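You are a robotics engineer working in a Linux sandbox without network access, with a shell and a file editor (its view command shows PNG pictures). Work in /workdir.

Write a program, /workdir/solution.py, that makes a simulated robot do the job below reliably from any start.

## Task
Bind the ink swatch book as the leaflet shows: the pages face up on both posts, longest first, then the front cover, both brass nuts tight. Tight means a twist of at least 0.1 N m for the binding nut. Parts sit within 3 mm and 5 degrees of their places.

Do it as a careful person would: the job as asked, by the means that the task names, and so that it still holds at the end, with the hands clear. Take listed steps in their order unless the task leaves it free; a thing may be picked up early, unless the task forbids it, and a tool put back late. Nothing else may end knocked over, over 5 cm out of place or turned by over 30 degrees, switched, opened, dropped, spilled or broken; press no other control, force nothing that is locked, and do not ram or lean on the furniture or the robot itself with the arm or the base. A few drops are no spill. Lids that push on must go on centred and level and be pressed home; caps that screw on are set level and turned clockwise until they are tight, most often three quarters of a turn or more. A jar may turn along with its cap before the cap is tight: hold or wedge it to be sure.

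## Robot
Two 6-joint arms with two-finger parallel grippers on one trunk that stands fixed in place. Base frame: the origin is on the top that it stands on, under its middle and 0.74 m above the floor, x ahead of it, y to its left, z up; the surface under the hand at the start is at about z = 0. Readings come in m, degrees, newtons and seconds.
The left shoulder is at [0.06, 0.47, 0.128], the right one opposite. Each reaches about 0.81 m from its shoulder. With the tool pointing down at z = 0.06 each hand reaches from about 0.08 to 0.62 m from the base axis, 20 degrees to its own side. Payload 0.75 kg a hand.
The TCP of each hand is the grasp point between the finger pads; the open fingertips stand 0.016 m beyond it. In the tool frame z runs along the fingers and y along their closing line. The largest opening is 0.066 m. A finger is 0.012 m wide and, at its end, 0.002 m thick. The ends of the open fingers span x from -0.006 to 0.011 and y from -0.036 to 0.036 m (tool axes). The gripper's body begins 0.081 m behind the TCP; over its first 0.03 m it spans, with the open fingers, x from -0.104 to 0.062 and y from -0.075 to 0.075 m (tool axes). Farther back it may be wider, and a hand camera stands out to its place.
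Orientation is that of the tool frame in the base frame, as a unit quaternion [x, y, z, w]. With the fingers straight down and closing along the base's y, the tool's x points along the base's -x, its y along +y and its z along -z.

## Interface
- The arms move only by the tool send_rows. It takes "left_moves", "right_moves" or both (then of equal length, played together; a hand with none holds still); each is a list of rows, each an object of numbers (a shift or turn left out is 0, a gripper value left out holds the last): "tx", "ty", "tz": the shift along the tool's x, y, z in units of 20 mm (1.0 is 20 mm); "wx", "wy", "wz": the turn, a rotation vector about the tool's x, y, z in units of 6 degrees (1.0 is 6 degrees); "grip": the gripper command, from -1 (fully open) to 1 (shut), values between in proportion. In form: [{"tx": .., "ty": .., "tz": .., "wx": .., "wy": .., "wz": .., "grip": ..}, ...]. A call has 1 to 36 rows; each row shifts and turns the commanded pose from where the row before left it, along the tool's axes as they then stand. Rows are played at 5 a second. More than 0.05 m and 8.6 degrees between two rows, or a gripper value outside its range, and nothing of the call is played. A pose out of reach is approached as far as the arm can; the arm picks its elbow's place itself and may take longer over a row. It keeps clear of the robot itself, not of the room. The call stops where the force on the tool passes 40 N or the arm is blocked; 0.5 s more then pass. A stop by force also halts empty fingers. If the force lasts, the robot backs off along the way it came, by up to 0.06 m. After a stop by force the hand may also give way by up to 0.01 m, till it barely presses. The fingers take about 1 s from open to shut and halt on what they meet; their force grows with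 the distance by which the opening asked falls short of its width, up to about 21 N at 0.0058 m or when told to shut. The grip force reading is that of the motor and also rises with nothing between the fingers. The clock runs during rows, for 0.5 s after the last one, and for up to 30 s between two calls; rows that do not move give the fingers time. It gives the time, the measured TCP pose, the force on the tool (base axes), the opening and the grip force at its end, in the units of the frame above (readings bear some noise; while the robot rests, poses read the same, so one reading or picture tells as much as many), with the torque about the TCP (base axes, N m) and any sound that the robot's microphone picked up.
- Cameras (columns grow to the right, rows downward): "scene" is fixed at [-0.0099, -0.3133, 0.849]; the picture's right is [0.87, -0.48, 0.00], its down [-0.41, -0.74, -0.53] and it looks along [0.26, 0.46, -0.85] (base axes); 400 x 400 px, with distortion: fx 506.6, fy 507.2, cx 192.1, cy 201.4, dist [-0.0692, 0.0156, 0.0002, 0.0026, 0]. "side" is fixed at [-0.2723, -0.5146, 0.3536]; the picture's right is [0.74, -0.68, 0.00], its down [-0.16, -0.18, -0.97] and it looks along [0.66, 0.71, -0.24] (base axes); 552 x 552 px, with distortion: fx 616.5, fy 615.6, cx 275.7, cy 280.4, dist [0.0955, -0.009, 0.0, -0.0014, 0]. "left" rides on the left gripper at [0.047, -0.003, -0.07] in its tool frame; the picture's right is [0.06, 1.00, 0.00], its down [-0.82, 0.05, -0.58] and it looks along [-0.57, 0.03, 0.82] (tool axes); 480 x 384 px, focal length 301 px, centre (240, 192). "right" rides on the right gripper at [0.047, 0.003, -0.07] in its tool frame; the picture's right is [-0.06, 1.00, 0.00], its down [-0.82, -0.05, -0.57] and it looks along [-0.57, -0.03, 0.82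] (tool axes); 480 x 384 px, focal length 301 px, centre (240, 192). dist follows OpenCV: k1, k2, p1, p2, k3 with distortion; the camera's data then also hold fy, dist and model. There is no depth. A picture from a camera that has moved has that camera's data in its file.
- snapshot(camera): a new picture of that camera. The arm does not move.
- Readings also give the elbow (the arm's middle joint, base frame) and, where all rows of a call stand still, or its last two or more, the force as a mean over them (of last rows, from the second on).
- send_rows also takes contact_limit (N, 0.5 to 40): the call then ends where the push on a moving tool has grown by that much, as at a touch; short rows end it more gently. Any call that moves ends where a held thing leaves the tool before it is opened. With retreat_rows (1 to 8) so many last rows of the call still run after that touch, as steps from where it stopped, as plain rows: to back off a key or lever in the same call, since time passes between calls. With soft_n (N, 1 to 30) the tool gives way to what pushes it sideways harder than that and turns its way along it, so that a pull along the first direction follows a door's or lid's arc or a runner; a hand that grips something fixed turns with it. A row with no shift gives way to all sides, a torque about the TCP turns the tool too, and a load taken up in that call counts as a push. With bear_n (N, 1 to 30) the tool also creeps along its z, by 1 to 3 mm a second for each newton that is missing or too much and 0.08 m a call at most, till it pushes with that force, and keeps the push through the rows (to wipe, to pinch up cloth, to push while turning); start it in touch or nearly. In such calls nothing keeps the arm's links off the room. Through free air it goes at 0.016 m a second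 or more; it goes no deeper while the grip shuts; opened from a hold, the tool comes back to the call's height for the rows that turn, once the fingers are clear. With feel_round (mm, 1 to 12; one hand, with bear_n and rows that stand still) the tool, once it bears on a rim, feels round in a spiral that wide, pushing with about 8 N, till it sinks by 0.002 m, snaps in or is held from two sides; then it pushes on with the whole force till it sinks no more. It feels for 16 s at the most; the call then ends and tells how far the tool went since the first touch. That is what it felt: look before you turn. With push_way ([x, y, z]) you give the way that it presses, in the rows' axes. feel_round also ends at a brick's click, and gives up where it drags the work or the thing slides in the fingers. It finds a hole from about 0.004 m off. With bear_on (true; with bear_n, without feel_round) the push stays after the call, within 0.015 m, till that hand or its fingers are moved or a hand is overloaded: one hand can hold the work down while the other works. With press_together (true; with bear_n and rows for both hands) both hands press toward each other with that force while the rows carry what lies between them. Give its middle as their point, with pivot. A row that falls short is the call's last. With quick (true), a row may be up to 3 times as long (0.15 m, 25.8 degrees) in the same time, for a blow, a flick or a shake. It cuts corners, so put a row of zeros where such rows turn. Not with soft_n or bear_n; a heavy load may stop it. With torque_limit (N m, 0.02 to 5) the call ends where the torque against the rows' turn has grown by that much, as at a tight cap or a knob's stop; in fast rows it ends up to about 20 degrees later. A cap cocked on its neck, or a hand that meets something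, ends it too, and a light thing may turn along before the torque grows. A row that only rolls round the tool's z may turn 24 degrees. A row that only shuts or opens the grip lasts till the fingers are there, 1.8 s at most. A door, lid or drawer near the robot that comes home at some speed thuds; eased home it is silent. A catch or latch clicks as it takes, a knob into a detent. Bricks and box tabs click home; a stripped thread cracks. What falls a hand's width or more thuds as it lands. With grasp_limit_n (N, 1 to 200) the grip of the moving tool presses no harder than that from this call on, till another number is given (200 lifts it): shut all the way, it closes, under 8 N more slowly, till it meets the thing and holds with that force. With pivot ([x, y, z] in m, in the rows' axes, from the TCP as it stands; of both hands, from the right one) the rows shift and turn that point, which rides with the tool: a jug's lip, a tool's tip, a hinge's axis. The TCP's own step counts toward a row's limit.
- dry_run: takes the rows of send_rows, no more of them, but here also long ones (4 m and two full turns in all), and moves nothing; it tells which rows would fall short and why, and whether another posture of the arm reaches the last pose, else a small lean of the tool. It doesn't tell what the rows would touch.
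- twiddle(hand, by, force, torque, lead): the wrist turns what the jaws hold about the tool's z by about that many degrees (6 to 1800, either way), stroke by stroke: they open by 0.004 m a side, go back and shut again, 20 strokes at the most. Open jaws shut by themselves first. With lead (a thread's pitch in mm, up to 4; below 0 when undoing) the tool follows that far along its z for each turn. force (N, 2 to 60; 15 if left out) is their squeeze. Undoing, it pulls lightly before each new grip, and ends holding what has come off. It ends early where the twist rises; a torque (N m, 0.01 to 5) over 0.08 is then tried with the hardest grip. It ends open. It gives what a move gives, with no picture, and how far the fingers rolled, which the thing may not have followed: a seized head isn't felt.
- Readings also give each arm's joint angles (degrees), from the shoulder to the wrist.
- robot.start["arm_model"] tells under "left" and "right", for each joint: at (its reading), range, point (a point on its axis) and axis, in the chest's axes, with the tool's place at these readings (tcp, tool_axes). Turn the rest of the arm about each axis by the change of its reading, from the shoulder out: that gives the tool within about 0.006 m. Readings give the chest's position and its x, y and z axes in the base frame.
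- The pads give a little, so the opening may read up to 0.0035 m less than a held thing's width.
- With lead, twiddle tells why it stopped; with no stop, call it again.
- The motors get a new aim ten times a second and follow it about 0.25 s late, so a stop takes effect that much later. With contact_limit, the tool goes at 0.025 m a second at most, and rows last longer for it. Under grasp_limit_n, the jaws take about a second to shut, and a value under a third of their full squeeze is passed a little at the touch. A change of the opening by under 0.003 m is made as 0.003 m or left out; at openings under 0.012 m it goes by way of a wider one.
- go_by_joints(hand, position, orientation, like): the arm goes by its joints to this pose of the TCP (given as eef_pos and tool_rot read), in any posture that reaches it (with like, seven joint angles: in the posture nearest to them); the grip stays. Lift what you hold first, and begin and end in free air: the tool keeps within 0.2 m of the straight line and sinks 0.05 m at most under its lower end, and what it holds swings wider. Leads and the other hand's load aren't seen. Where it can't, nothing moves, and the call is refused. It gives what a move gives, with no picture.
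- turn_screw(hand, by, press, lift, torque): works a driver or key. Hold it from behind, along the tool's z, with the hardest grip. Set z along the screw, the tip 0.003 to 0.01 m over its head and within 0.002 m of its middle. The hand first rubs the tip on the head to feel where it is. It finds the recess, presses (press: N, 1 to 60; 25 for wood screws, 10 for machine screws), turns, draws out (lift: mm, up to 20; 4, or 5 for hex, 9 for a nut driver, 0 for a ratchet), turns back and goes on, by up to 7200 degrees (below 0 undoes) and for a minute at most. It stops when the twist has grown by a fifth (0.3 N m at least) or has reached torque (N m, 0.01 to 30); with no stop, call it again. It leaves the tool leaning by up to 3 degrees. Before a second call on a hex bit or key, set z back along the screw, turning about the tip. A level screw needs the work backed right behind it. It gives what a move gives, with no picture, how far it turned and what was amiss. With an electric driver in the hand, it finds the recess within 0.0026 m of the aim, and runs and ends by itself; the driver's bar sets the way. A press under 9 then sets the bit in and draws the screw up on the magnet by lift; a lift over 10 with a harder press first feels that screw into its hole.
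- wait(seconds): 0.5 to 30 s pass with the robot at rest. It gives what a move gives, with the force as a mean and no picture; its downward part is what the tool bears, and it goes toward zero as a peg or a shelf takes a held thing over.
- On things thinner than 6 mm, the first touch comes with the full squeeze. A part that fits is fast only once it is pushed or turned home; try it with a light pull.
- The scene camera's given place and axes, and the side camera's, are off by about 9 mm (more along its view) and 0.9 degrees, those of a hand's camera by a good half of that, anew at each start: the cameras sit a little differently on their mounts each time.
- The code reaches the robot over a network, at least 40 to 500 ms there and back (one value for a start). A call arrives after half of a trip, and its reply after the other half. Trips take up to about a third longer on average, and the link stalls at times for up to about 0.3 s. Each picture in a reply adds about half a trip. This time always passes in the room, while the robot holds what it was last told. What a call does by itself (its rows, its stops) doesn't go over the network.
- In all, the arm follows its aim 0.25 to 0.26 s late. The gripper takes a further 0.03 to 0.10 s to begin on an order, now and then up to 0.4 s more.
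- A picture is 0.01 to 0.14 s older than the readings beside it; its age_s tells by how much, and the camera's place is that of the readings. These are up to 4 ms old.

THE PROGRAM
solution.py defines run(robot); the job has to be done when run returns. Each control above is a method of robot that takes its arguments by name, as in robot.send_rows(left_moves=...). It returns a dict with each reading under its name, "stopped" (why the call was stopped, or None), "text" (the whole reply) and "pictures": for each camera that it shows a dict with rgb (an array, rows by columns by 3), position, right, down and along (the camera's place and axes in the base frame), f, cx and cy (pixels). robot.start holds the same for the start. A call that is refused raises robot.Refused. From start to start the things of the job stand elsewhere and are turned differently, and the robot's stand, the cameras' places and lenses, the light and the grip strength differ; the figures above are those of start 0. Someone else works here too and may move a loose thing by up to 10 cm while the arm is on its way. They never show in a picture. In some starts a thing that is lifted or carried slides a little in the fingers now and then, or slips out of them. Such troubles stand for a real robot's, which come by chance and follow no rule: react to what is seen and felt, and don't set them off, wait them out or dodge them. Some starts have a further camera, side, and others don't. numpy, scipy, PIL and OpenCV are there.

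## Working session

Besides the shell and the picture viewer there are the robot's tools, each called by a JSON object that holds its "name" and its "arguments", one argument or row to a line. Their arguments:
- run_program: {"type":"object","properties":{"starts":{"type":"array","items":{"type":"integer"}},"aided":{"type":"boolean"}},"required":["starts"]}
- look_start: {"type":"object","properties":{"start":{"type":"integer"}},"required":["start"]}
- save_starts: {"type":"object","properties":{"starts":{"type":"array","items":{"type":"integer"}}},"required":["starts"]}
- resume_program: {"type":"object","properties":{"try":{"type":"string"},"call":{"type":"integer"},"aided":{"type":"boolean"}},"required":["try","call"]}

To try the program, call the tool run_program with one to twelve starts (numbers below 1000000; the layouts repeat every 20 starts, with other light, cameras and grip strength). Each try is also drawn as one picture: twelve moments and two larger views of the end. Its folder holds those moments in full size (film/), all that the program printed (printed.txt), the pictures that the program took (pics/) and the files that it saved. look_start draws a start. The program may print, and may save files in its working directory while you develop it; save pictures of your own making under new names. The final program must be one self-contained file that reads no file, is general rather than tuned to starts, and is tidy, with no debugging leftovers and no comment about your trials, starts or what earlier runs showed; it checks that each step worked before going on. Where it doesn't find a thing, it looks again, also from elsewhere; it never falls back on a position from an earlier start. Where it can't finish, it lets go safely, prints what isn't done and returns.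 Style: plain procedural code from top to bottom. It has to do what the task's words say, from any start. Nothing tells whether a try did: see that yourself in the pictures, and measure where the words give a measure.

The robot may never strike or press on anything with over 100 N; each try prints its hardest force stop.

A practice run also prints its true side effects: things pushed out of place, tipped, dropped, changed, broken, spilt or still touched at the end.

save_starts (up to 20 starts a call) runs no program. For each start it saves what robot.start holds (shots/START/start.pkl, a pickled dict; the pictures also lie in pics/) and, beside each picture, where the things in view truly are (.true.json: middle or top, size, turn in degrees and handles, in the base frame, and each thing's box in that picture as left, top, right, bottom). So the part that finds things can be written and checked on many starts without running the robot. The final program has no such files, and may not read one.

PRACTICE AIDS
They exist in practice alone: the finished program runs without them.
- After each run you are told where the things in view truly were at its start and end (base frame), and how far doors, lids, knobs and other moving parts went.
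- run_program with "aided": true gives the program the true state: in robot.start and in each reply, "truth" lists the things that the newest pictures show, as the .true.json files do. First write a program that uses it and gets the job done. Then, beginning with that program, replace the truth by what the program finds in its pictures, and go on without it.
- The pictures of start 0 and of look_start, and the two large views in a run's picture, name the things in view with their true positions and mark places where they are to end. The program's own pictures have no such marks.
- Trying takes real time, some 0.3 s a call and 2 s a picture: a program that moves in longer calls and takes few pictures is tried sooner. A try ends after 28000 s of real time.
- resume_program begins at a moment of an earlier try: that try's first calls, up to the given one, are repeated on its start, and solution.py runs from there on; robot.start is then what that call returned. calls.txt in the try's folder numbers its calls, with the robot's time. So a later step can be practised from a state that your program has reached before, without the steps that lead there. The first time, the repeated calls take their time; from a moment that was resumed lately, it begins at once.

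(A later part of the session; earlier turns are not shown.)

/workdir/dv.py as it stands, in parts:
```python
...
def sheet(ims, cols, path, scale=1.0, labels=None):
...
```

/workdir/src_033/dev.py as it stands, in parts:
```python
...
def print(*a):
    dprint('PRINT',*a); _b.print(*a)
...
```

```bash
cd /workdir && for s in 136 137 138 139 140 141 142 143 144 145 146 147; do echo "== $s: $(wc -l < runs/035_start$s/calls.txt) calls; printed: $(cat runs/035_start$s/printed.txt | head -5 | tr '\n' '|')"; done; tail -150 runs/035_start147/calls.txt | head -60; cat src/g_main.py
```

```text
== 136: 553 calls; printed: The book is bound and both nuts are tight.|
== 137: 542 calls; printed: The book is bound and both nuts are tight.|
== 138: 516 calls; printed: The book is bound and both nuts are tight.|
== 139: 570 calls; printed: The book is bound and both nuts are tight.|
== 140: 543 calls; printed: The book is bound and both nuts are tight.|
== 141: 523 calls; printed: The book is bound and both nuts are tight.|
== 142: 556 calls; printed: The book is bound and both nuts are tight.|
== 143: 530 calls; printed: The book is bound and both nuts are tight.|
== 144: 563 calls; printed: The book is bound and both nuts are tight.|
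== 145: 574 calls; printed: The book is bound and both nuts are tight.|
== 146: 533 calls; printed: The book is bound and both nuts are tight.|
== 147: 572 calls; printed: The book is bound and both nuts are tight.|
423 653.2 s send_rows
424 659.5 s send_rows
425 660.9 s send_rows
426 664.6 s send_rows
427 665.1 s snapshot
428 666.9 s send_rows
429 673.0 s send_rows
430 674.4 s send_rows
431 678.1 s send_rows
432 678.6 s snapshot
433 680.2 s send_rows
434 681.9 s send_rows
435 688.8 s send_rows
436 690.2 s send_rows
437 694.0 s send_rows
438 694.5 s snapshot
439 696.0 s send_rows
440 697.6 s send_rows
441 704.6 s send_rows
442 706.0 s send_rows
443 709.7 s send_rows
444 710.2 s snapshot
445 711.8 s send_rows
446 714.3 s send_rows
447 715.7 s send_rows
448 717.0 s send_rows
449 717.6 s snapshot
450 719.4 s send_rows
451 721.0 s send_rows
452 722.3 s send_rows
453 723.7 s send_rows
454 725.5 s send_rows
455 727.1 s send_rows
456 731.2 s send_rows
457 731.7 s snapshot
458 735.9 s send_rows
459 737.2 s send_rows
460 737.7 s snapshot
461 740.1 s send_rows
462 742.3 s send_rows
463 742.8 s snapshot
464 744.8 s send_rows
465 746.4 s send_rows
466 746.9 s snapshot
467 748.5 s send_rows
468 750.0 s send_rows
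469 751.4 s send_rows
470 753.0 s send_rows
471 755.4 s send_rows
472 755.8 s snapshot
473 758.9 s send_rows
474 759.4 s snapshot
475 761.0 s send_rows
476 761.4 s snapshot
477 763.1 s send_rows
478 763.5 s snapshot
479 765.1 s send_rows
480 765.6 s snapshot
481 767.2 s send_rows
482 767.6 s snapshot


# ---------------------------------------------------------------- the job

def bind_book(arms, left_to_do):
    """Do the steps in order, striking each off the list once it is seen or felt to be done."""
    seen = {}
    find_book(arms)
    for name in SHEETS:
        st(arms)
        bind_sheet(arms, name, seen)
        left_to_do.pop(0)
    for post in POSTS:
        st(arms)
        fasten_nut(arms, post)
        left_to_do.pop(0)
    for post in POSTS:
        dprint('===== recheck')
        check_nut(arms, post)
    left_to_do.pop(0)


def clear_hands(arms, troubles):
    """Set down what a hand still holds, let go, and move both hands away from the work."""
    for arm in arms:
        try:
            if arm["taken_at"] is not None:
                put_back(arm)
                open_grip(arm, min(arm["gap"] + 16 * MM, OPEN))
            park(arm)
        except troubles as trouble:
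            print(f"The {arm['hand']} hand could not be cleared: {trouble}.")


def run(robot):
    """Bind the book as far as it can be done, say how far that was, and leave the hands clear."""
    troubles = (Unfinished, robot.Refused, ValueError, cv2.error)
    arms = [make_arm(robot, hand) for hand in ("left", "right")]
    left_to_do = [title(name) for name in SHEETS] + ["the first nut", "the second nut", "the last check of the nuts"]
    try:
        bind_book(arms, left_to_do)
        print("The book is bound and both nuts are tight.")
    except troubles as trouble:
        print(f"Stopped: {trouble}. Not done: {', '.join(left_to_do)}.")
    clear_hands(arms, troubles)
```

```bash
cd /workdir && python3 - <<'E'
import glob,os,numpy as np
from PIL import Image
from dv import sheet
for s in (136,141,147):
    d=f'runs/035_start{s}'
    fs=sorted(glob.glob(d+'/pics/*.png'))
    print(s,len(fs),[os.path.basename(f) for f in fs[-75:]])
    print(sorted(os.listdir(d+'/film')))
E
sed -n 1,400p src/f_*.py | head -330
```

```text
136 194 ['309_left.png', '311_left.png', '313_left.png', '315_left.png', '317_left.png', '320_left.png', '322_left.png', '324_left.png', '328_left.png', '330_left.png', '333_left.png', '340_left.png', '343_left.png', '345_left.png', '347_left.png', '349_left.png', '351_left.png', '353_left.png', '355_left.png', '357_left.png', '361_left.png', '364_left.png', '367_left.png', '371_left.png', '375_left.png', '378_left.png', '381_left.png', '385_left.png', '388_left.png', '390_left.png', '392_left.png', '394_left.png', '397_left.png', '399_left.png', '404_left.png', '409_left.png', '415_left.png', '420_left.png', '427_left.png', '432_left.png', '439_left.png', '444_left.png', '450_left.png', '455_left.png', '463_left.png', '466_left.png', '470_left.png',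 '473_left.png', '478_left.png', '481_left.png', '484_left.png', '487_left.png', '490_left.png', '495_left.png', '498_left.png', '500_left.png', '502_left.png', '504_left.png', '506_left.png', '508_left.png', '510_left.png', '515_left.png', '520_left.png', '526_left.png', '533_left.png', '539_left.png', '544_left.png', '550_left.png', '557_left.png', '562_left.png', '568_left.png', '580_left.png', '584_left.png', '593_left.png', '597_left.png']
['00_0s.png', '01_23s.png', '02_64s.png', '03_88s.png', '04_128s.png', '05_162s.png', '06_230s.png', '07_286s.png', '08_393s.png', '09_488s.png', '10_634s.png', '11_698s.png']
141 182 ['291_left.png', '293_left.png', '295_left.png', '297_left.png', '299_left.png', '302_left.png', '304_left.png', '306_left.png', '308_left.png', '310_left.png', '312_left.png', '314_left.png', '316_left.png', '319_left.png', '322_left.png', '325_left.png', '332_left.png', '335_left.png', '337_left.png', '340_left.png', '342_left.png', '344_left.png', '346_left.png', '348_left.png', '350_left.png', '353_left.png', '356_left.png', '360_left.png', '363_left.png', '366_left.png', '369_left.png', '376_left.png', '380_left.png', '382_left.png', '384_left.png', '386_left.png', '388_left.png', '390_left.png', '395_left.png', '400_left.png', '406_left.png', '412_left.png', '418_left.png', '423_left.png', '429_left.png', '434_left.png', '440_left.png', '445_left.png', '453_left.png', '456_left.png', '459_left.png', '463_left.png', '467_left.png', '470_left.png', '472_left.png', '474_left.png', '476_left.png', '478_left.png', '480_left.png', '482_left.png', '487_left.png', '493_left.png', '498_left.png', '503_left.png', '510_left.png', '516_left.png', '521_left.png', '527_left.png', '532_left.png', '538_left.png', '549_left.png', '553_left.png', '557_left.png',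 '566_left.png', '570_left.png']
['00_0s.png', '01_35s.png', '02_71s.png', '03_92s.png', '04_133s.png', '05_190s.png', '06_265s.png', '07_369s.png', '08_517s.png', '09_605s.png', '10_713s.png', '11_793s.png']
147 208 ['343_left.png', '345_left.png', '347_left.png', '350_left.png', '352_left.png', '356_left.png', '360_left.png', '363_left.png', '365_left.png', '367_left.png', '369_left.png', '371_left.png', '373_left.png', '375_left.png', '379_left.png', '381_left.png', '384_left.png', '387_left.png', '389_left.png', '391_left.png', '394_left.png', '398_left.png', '401_left.png', '404_left.png', '407_left.png', '410_left.png', '415_left.png', '419_left.png', '421_left.png', '423_left.png', '425_left.png', '427_left.png', '429_left.png', '431_left.png', '433_left.png', '435_left.png', '437_left.png', '439_left.png', '441_left.png', '447_left.png', '452_left.png', '457_left.png', '463_left.png', '468_left.png', '473_left.png', '479_left.png', '485_left.png', '492_left.png', '497_left.png', '505_left.png', '508_left.png', '512_left.png', '515_left.png', '521_left.png', '523_left.png', '525_left.png', '527_left.png', '529_left.png', '531_left.png', '533_left.png', '535_left.png', '540_left.png', '546_left.png', '551_left.png', '557_left.png', '563_left.png', '568_left.png', '574_left.png', '581_left.png', '586_left.png', '591_left.png', '601_left.png', '606_left.png', '615_left.png', '619_left.png']
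['00_0s.png', '01_37s.png', '02_69s.png', '03_114s.png', '04_162s.png', '05_231s.png', '06_290s.png', '07_411s.png', '08_570s.png', '09_742s.png', '10_823s.png', '11_951s.png']


# ---------------------------------------------------------------- the nuts

NUT_SEAT = 8 * SHEET_THICKNESS + NUT_HEIGHT
TURNING_HEIGHT = NUT_SEAT + 8 * MM
WRIST_END = 155 * DEG
SNUG, TIGHT, TIGHT_ENOUGH = 0.07, 0.15, 0.11  # N m


def thread_nut(arm, held, grip, post):
    """Slip the held nut over the post's tip, anew each time it catches. Returns whether it went on."""
    on_tip = post + (0, 0, POST_TOP + NUT_HEIGHT)
    level = pose(on_tip - grip[:3, 3]) @ grip
    rise(arm)
    held = track(arm, "nut", held)
    if held is None:
        return False
    travel(arm, raised(level @ pose(-held[:3, 3]), 15 * MM))
    aim = np.zeros(3)
    for _ in range(40):
        held = track(arm, "nut", held)
        if held is None:
            return False
        offset = (tool_at(arm) @ held)[:3, 3] - on_tip
        height, miss = offset[2], norm(offset[:2] - aim[:2])
        dprint('  nut', 0, offset / MM, held[:3, 3] / MM, arm['reply'][arm['hand'] + '_ft_force'])
        if height < -2.7 * MM and norm(offset[:2]) < 2.2 * MM:
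            return True
        if is_pressing(arm) and height < 2 * MM:
            aim = shifted_aim(aim, offset)
            dprint('   CAUGHT', aim / MM)
            height = 3 * MM
        elif height < 4 * MM and miss > 1.5 * MM:
            height = max(5 * MM, height + 3 * MM)
        else:
            height = max(height - 4.5 * MM, -4 * MM)
        step_down(arm, pose(aim) @ level @ pose(-held[:3, 3]), height)
    return False


def nut_on_post(arm, post, height):
    """Look at the post: the middle of the top of the nut on it, or None."""
    view = take_view(arm)
    take_bearings(arm, view)
    guess = pose(post + (0, 0, height))
    place = sight(arm, view, "nut", guess, spread_of(1, 3, 1, 1))
    for place in [place] if place is not None else flat_nuts(arm, view, guess[:3, 3], 12 * MM):
        if norm(place[:2, 3] - post[:2]) < 3 * MM:
            return place[:3, 3]
    return None


def tip_nut_up(arm):
    """Set the held, fallen nut down on free board with the hand swung far the other way.

    One that stood on its rim then lands upright; one that lay upside down lands on its rim.
    """
    spot = np.array([82 - 102 * arm["side"], 100, 15]) * MM
    target = around_wheel(spot, facing(arm) + np.pi, -45 * DEG)
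    travel(arm, raised(target, 15 * MM))
    take_bearings(arm, take_view(arm))
    for height in (6, 1, 0):
        if not is_pressing(arm):
            step_down(arm, target, height * MM)


def place_nut(arms, post):
    """Put a loose nut on the post and see that it sits there."""
    seen = {}
    shifts = [0, 80, 40, 120]
    for _ in range(16):
        look_around(arms, "nut", seen)
        arm, place, grip = hover_over(arms, "nut", seen["nut"], pose(post + (0, 0, NUT_SEAT)), shifts[0])
        if place is not None:
            open_grip(arm, NUT_OPENING)
            place = approach(arm, "nut", place, grip)
            shifts = shifts[1:] + shifts[:1] if place is None else [0, 80, 40, 120]
        placed = False
        if place is not None:
            shut_grip(arm)
            dprint('  gap', arm['gap'])
            if is_holding(arm) and not is_upright(place):
                dprint('TIP%.0f' % place[2, 2])
                tip_nut_up(arm)
            elif not thread_nut(arm, inv(arm["taken_at"]) @ place, grip, post):
                put_back(arm)
            open_grip(arm, NUT_OPENING)
            placed = is_upright(place) and nut_on_post(arm, post, NUT_SEAT + 5 * MM) is not None
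        rise(arm)
        if placed:
            return
        open_grip(arm, OPEN)
    raise Unfinished("a nut could not be put on its post")


def roll(arm, angle, step, **options):
    """Turn the wrist alone, clockwise from above. Returns why it was stopped, if it was."""
    count = int(np.ceil(abs(angle) / step))
    return play(arm, [arm["command"] @ pose(turn=(0, 0, angle * (i + 1) / count)) for i in range(count)], **options)


def go_to_nut(arms, post):
    """Bring an upright hand down around the nut on the post. Returns its arm."""
    for arm in sorted(arms, key=lambda arm: arm["parked"]):
        target = tool_down((*post[:2], TURNING_HEIGHT), facing(arm) - 20 * DEG * arm["side"], 0)
        if all(posture_for(arm, raised(target, height)) is not None for height in (0, 30 * MM)):
            call_up(arms, arm)
            travel(arm, raised(target, 25 * MM))
            open_grip(arm, NUT_OPENING)
            take_bearings(arm, take_view(arm))
            for height in (14, 6, 2):
                step_down(arm, target, height * MM)
            return arm
    raise Unfinished("a post is out of reach")


def centre_on_nut(arm, post, height):
    """Bring the open fingers around the nut on the post. Returns the height of its top, or None."""
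    top = nut_on_post(arm, post, height)
    for _ in range(3):
        here = tool_at(arm)
        target = tool_down((*post[:2], TURNING_HEIGHT), yaw_of(here), 0)
        miss = here[:3, 3] - target[:3, 3]
        dprint('   centre', miss / MM, None if top is None else top / MM)
        if norm(miss[:2]) < 1.7 * MM and abs(miss[2]) < 2 * MM:
            break
        step_down(arm, target, 0.3 * miss[2])
    return None if top is None else top[2]


def stroke(arm, post, height, angle, step, twist):
    """Grip the nut and turn it by this angle, or until it resists with this twist.

    Returns the height of its top (None if there is no nut) and whether it resisted.
    """
    if arm["joints"][5] - angle < -WRIST_END:
        roll(arm, arm["joints"][5] - WRIST_END, 23 * DEG)
    height = centre_on_nut(arm, post, height) or height
    shut_grip(arm)
    if abs(arm["gap"] - 2 * NUT_RADIUS) > 3.5 * MM:
        open_grip(arm, NUT_OPENING)
        return None, False
    start, wrist = arm["command"], arm["joints"][5]
    stopped = roll(arm, angle, step, torque_limit=twist)
    dprint('  stroke', round(height / MM, 1), "torque" in str(stopped), round(arm['joints'][5] / DEG), arm['gap'], arm['reply'][arm['hand'] + '_ft_force'], arm['reply'][arm['hand'] + '_torque'], (tool_at(arm)[:3, 3] - post) / MM)
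    open_grip(arm, NUT_OPENING)
    if stopped:
        play(arm, [start @ pose(turn=(0, 0, wrist - arm["joints"][5]))] * 2)
    return height, "torque" in str(stopped)


def run_down(arm, post):
    """Spin the nut down the thread. Returns whether it came to bear on the cover."""
    height = NUT_SEAT + 5 * MM
    for _ in range(18):
        height, resisted = stroke(arm, post, height, 300 * DEG, 20 * DEG, SNUG)
        if height is None:
            break
        if resisted and height < NUT_SEAT + 2.5 * MM:
            return True
    return False


def tighten(arm, post):
    """Give the nut short strokes. Returns whether it holds against the full twist."""
    return any(stroke(arm, post, NUT_SEAT, 30 * DEG, 5 * DEG, twist)[1] for twist in [TIGHT] * 6 + [TIGHT_ENOUGH] * 2)


def fasten_nut(arms, post):
    """Put a nut on the post and screw it tight."""
    place_nut(arms, post)
    for _ in range(3):
        arm = go_to_nut(arms, post)
        tight = run_down(arm, post) and tighten(arm, post)
        gone = not tight and nut_on_post(arm, post, NUT_SEAT + 2 * MM) is None
        rise(arm)
        open_grip(arm, OPEN)
        if tight:
            return
        if gone:
            place_nut(arms, post)
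    raise Unfinished("a nut did not come tight")


def check_nut(arms, post):
    """Try the nut once more, since the other one may have pressed the stack together."""
    arm = go_to_nut(arms, post)
    tight = tighten(arm, post) or run_down(arm, post) and tighten(arm, post)
    rise(arm)
    if not tight:
        raise Unfinished("a nut did not stay tight")
```

```bash
cd /workdir && python3 - <<'E'
import glob,os,numpy as np
from PIL import Image
from dv import sheet
def mk(s,lo,hi,out):
    d=f'runs/035_start{s}'
    fs=[f for f in sorted(glob.glob(d+'/pics/*.png')) if lo<=int(os.path.basename(f)[:3])<=hi]
    sheet([np.array(Image.open(f).convert('RGB')) for f in fs],6,out,0.55,[os.path.basename(f)[:-4] for f in fs])
mk(147,379,441,'v/a.png')
mk(136,333,399,'v/b.png')
mk(141,319,390,'v/c.png')
E
```

```text
(no output)
```

View /workdir/v/a.png

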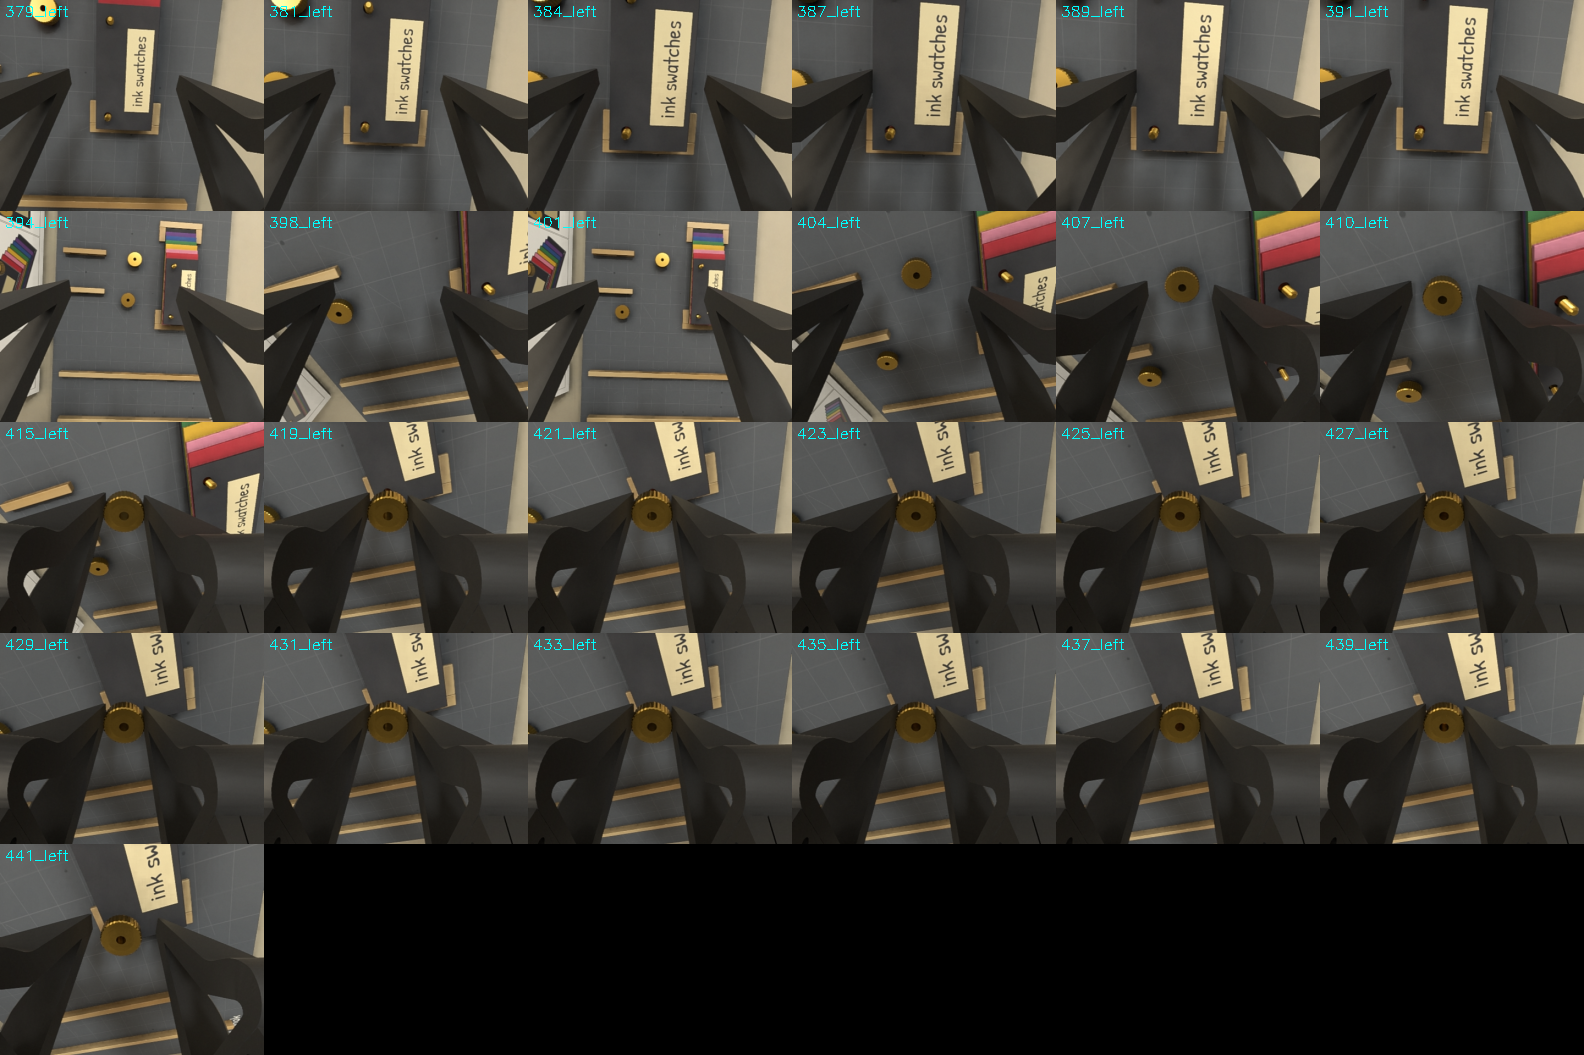

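View /workdir/v/b.png

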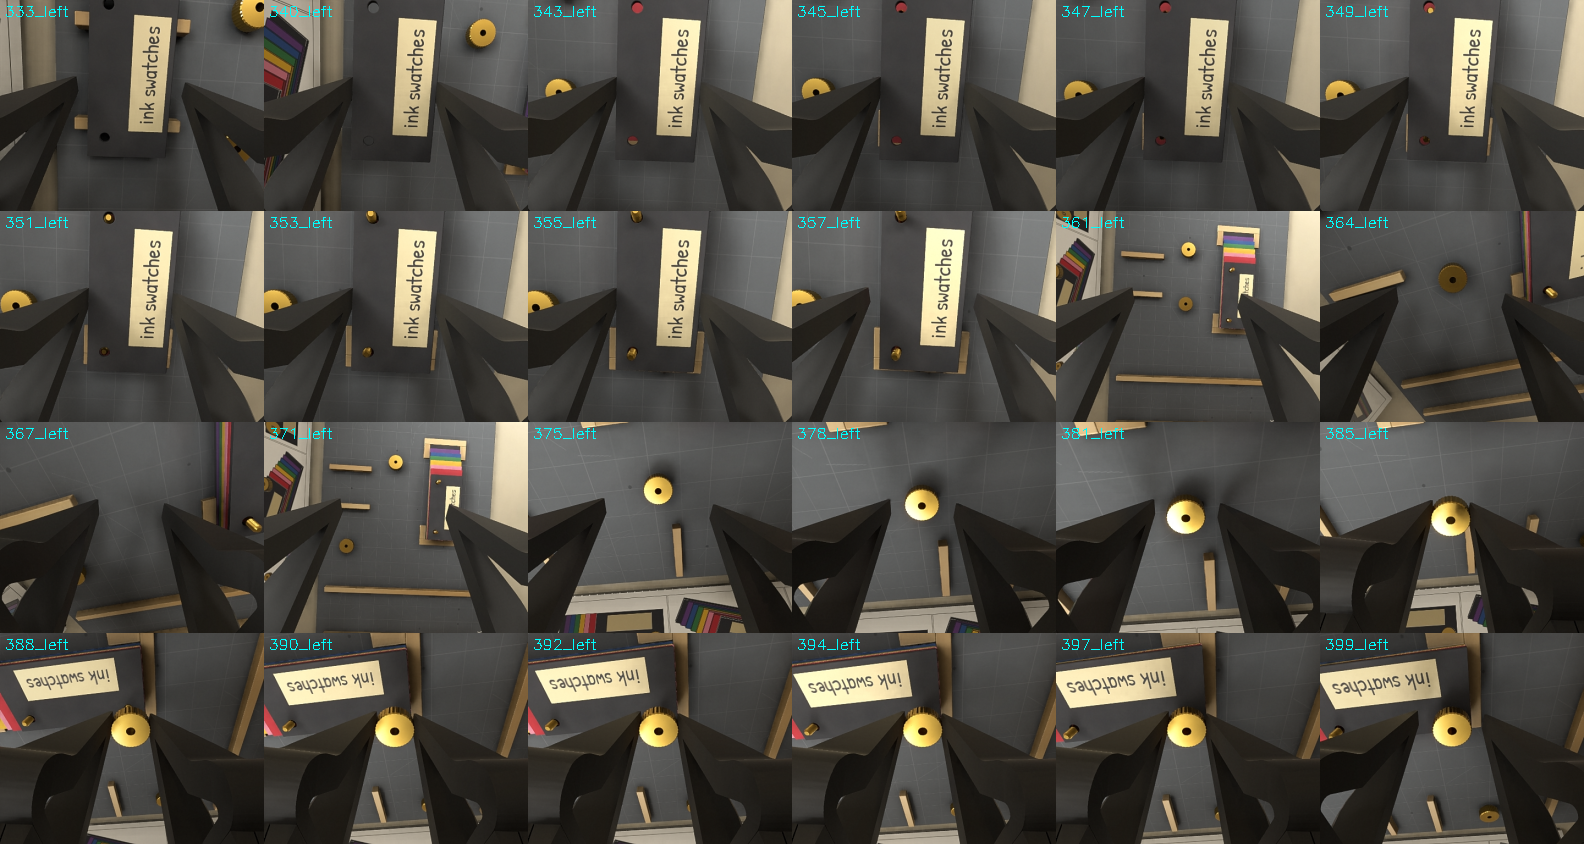

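View /workdir/v/c.png

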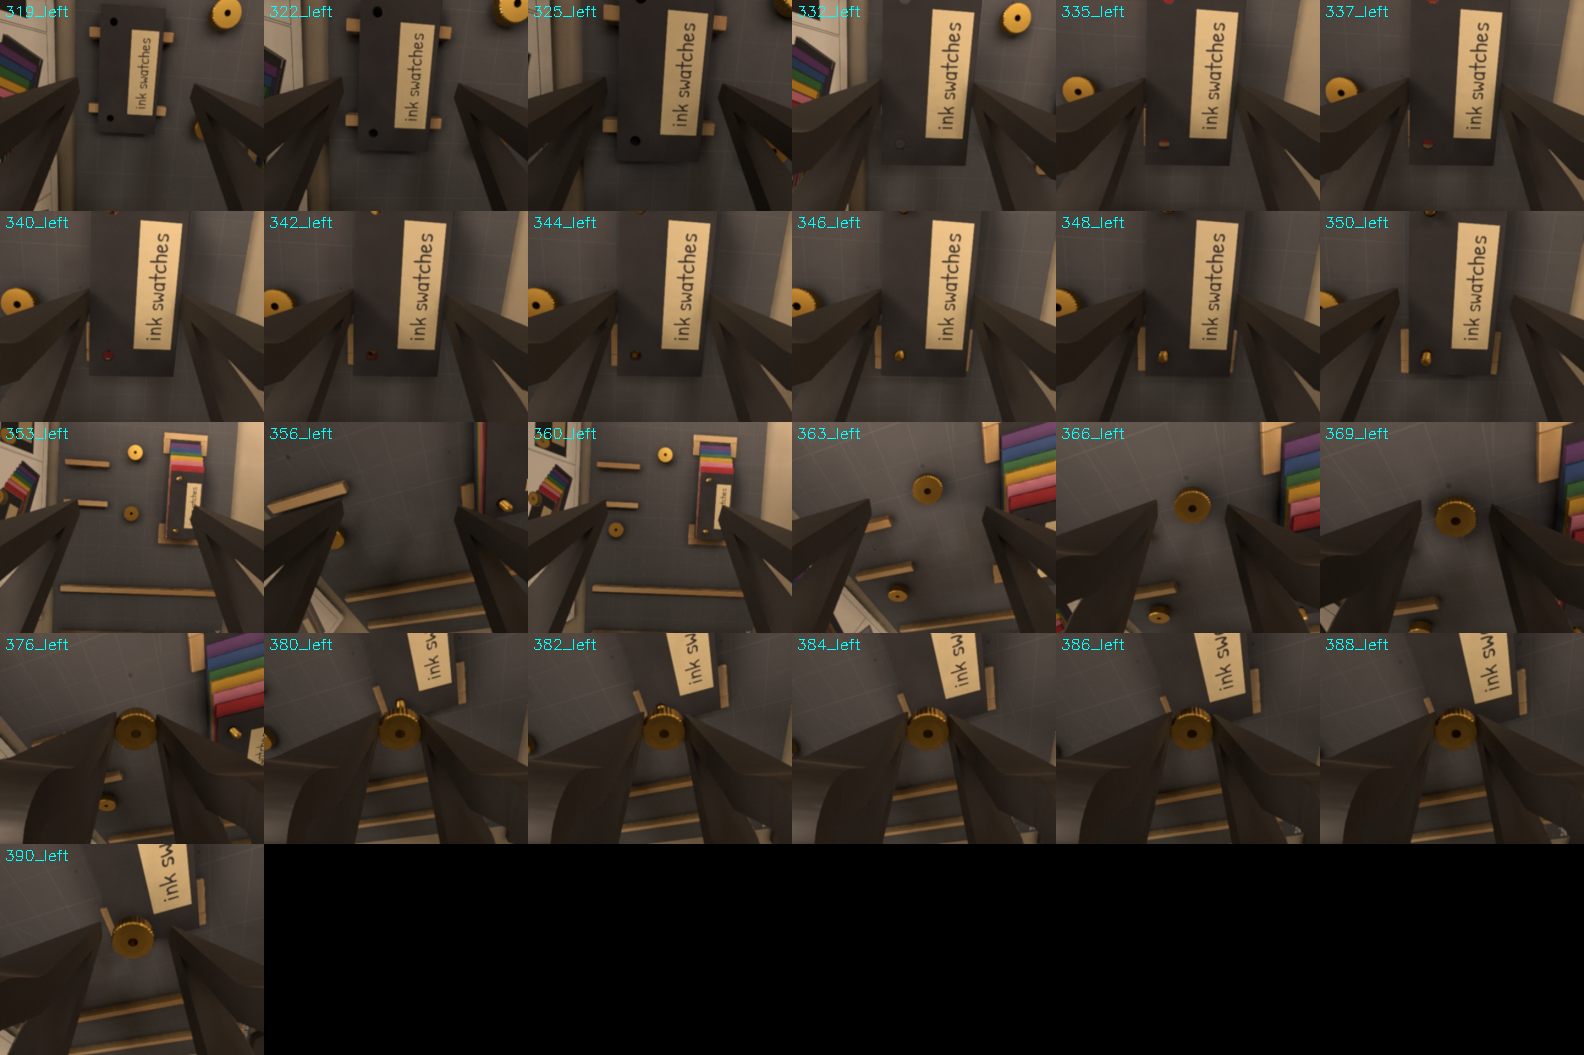

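```bash
cd /workdir && cat runs/035_start136/pics/361_left.json | head -c 700; echo; python3 - <<'E'
import glob,os,json,numpy as np
for s in range(136,148):
    d=f'runs/035_start{s}'
    fs=sorted(glob.glob(d+'/pics/*.json'))
    out=[]
    for f in fs:
        j=json.load(open(f))
        p=j.get('position') or j.get('pos')
        n=os.path.basename(f)[:-5]
        if p is None: continue
        if p[2]>0.2 and ('left' in n or 'right' in n): out.append(n.replace('_left','L').replace('_right','R'))
    print(s,len(fs),len(out),' '.join(out))
E
```

```text
{"position": [0.3532, 0.1947, 0.2937], "right": [-0.9957, -0.0713, 0.0582], "down": [-0.0724, 0.9973, -0.0166], "along": [-0.0568, -0.0207, -0.9981], "f": 300.6, "cx": 240.0, "cy": 192.0, "age_s": 0.035}
136 194 14 000L 000R 006L 008L 027L 030L 089L 092L 095L 150R 361L 371L 463L 481L
137 195 12 000L 000R 004L 006L 025L 028L 087L 090L 093L 149R 366L 461L
138 177 12 000L 000R 006L 008L 027L 030L 076L 079L 082L 143R 344L 435L
139 204 12 000L 000R 006L 008L 027L 030L 079L 082L 085L 148R 384L 479L
140 191 11 000L 000R 006L 008L 027L 030L 077L 080L 083L 353L 455L
141 182 13 000L 000R 005L 007L 027L 030L 080L 083L 086L 136R 353L 360L 453L
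142 196 12 000L 000R 005L 007L 027L 030L 035R 102R 105R 108L 378L 478L
143 183 11 000L 000R 006L 008L 026L 029L 091L 094L 097L 352L 450L
144 194 14 000L 000R 005L 007L 025L 028L 033R 096R 098R 102L 366L 465L 473L 475L
145 202 13 000L 000R 005L 007L 025L 028L 034R 099R 102R 104R 332L 390L 497L
146 186 12 000L 000R 006L 008L 028L 031L 077L 080L 083L 134R 355L 450L
147 208 13 000L 000R 005L 007L 026L 029L 035R 111R 113R 117L 394L 401L 505L
```

```bash
cd /workdir && python3 - <<'E'
import glob,os,numpy as np
from PIL import Image
from dv import sheet
def get(s,lo,hi):
    d=f'runs/035_start{s}'
    fs=[f for f in sorted(glob.glob(d+'/pics/*.png')) if lo<=int(os.path.basename(f)[:3])<=hi]
    return [np.array(Image.open(f).convert('RGB')) for f in fs],[f'{s} '+os.path.basename(f)[:-4] for f in fs]
a,la=get(136,463,500); b,lb=get(144,465,500)
sheet(a+b,6,'v/a.png',0.55,la+lb)
a,la=get(145,285,360)
sheet(a,6,'v/b.png',0.55,la)
E
```

```text
(no output)
```

View /workdir/v/a.png

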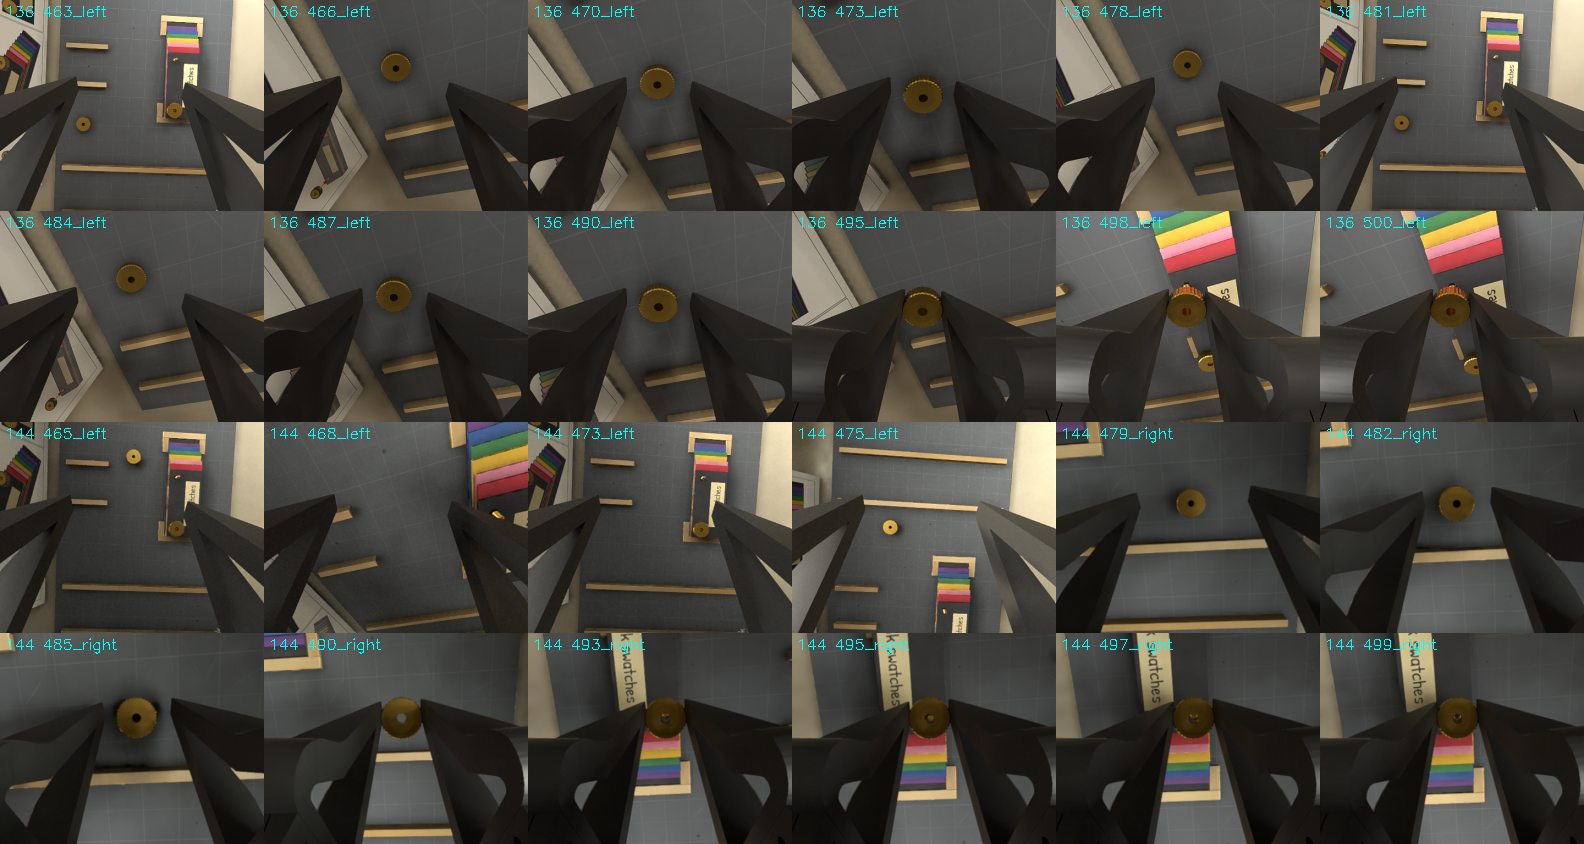

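View /workdir/v/b.png

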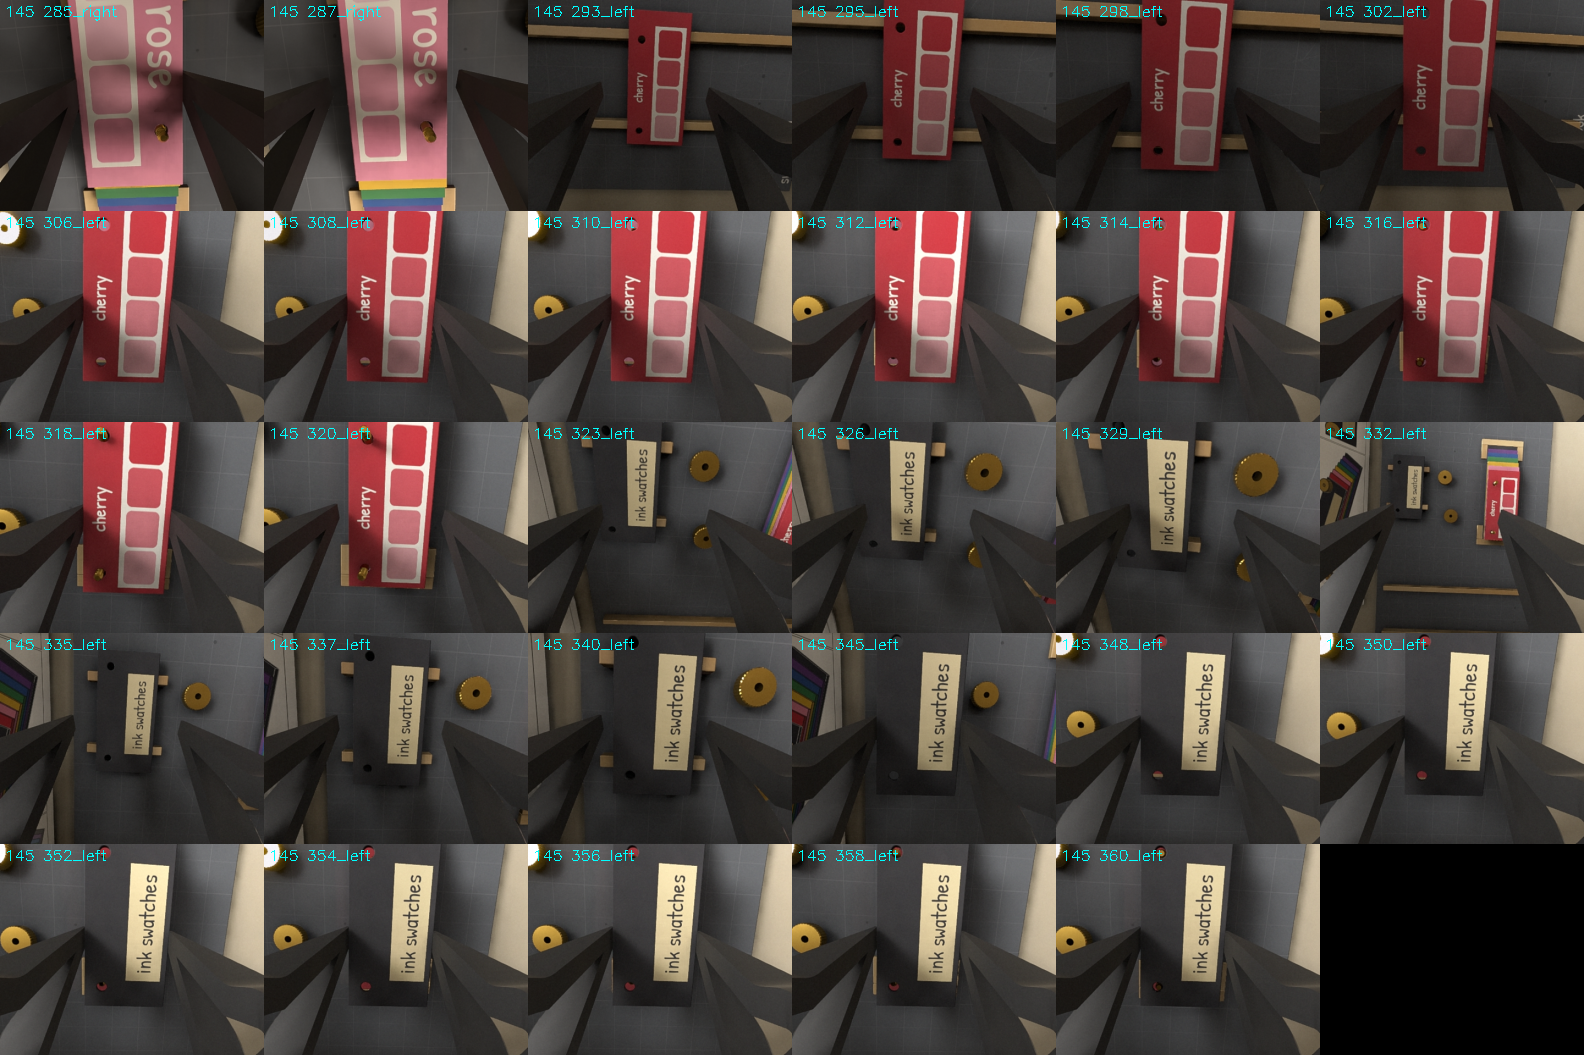

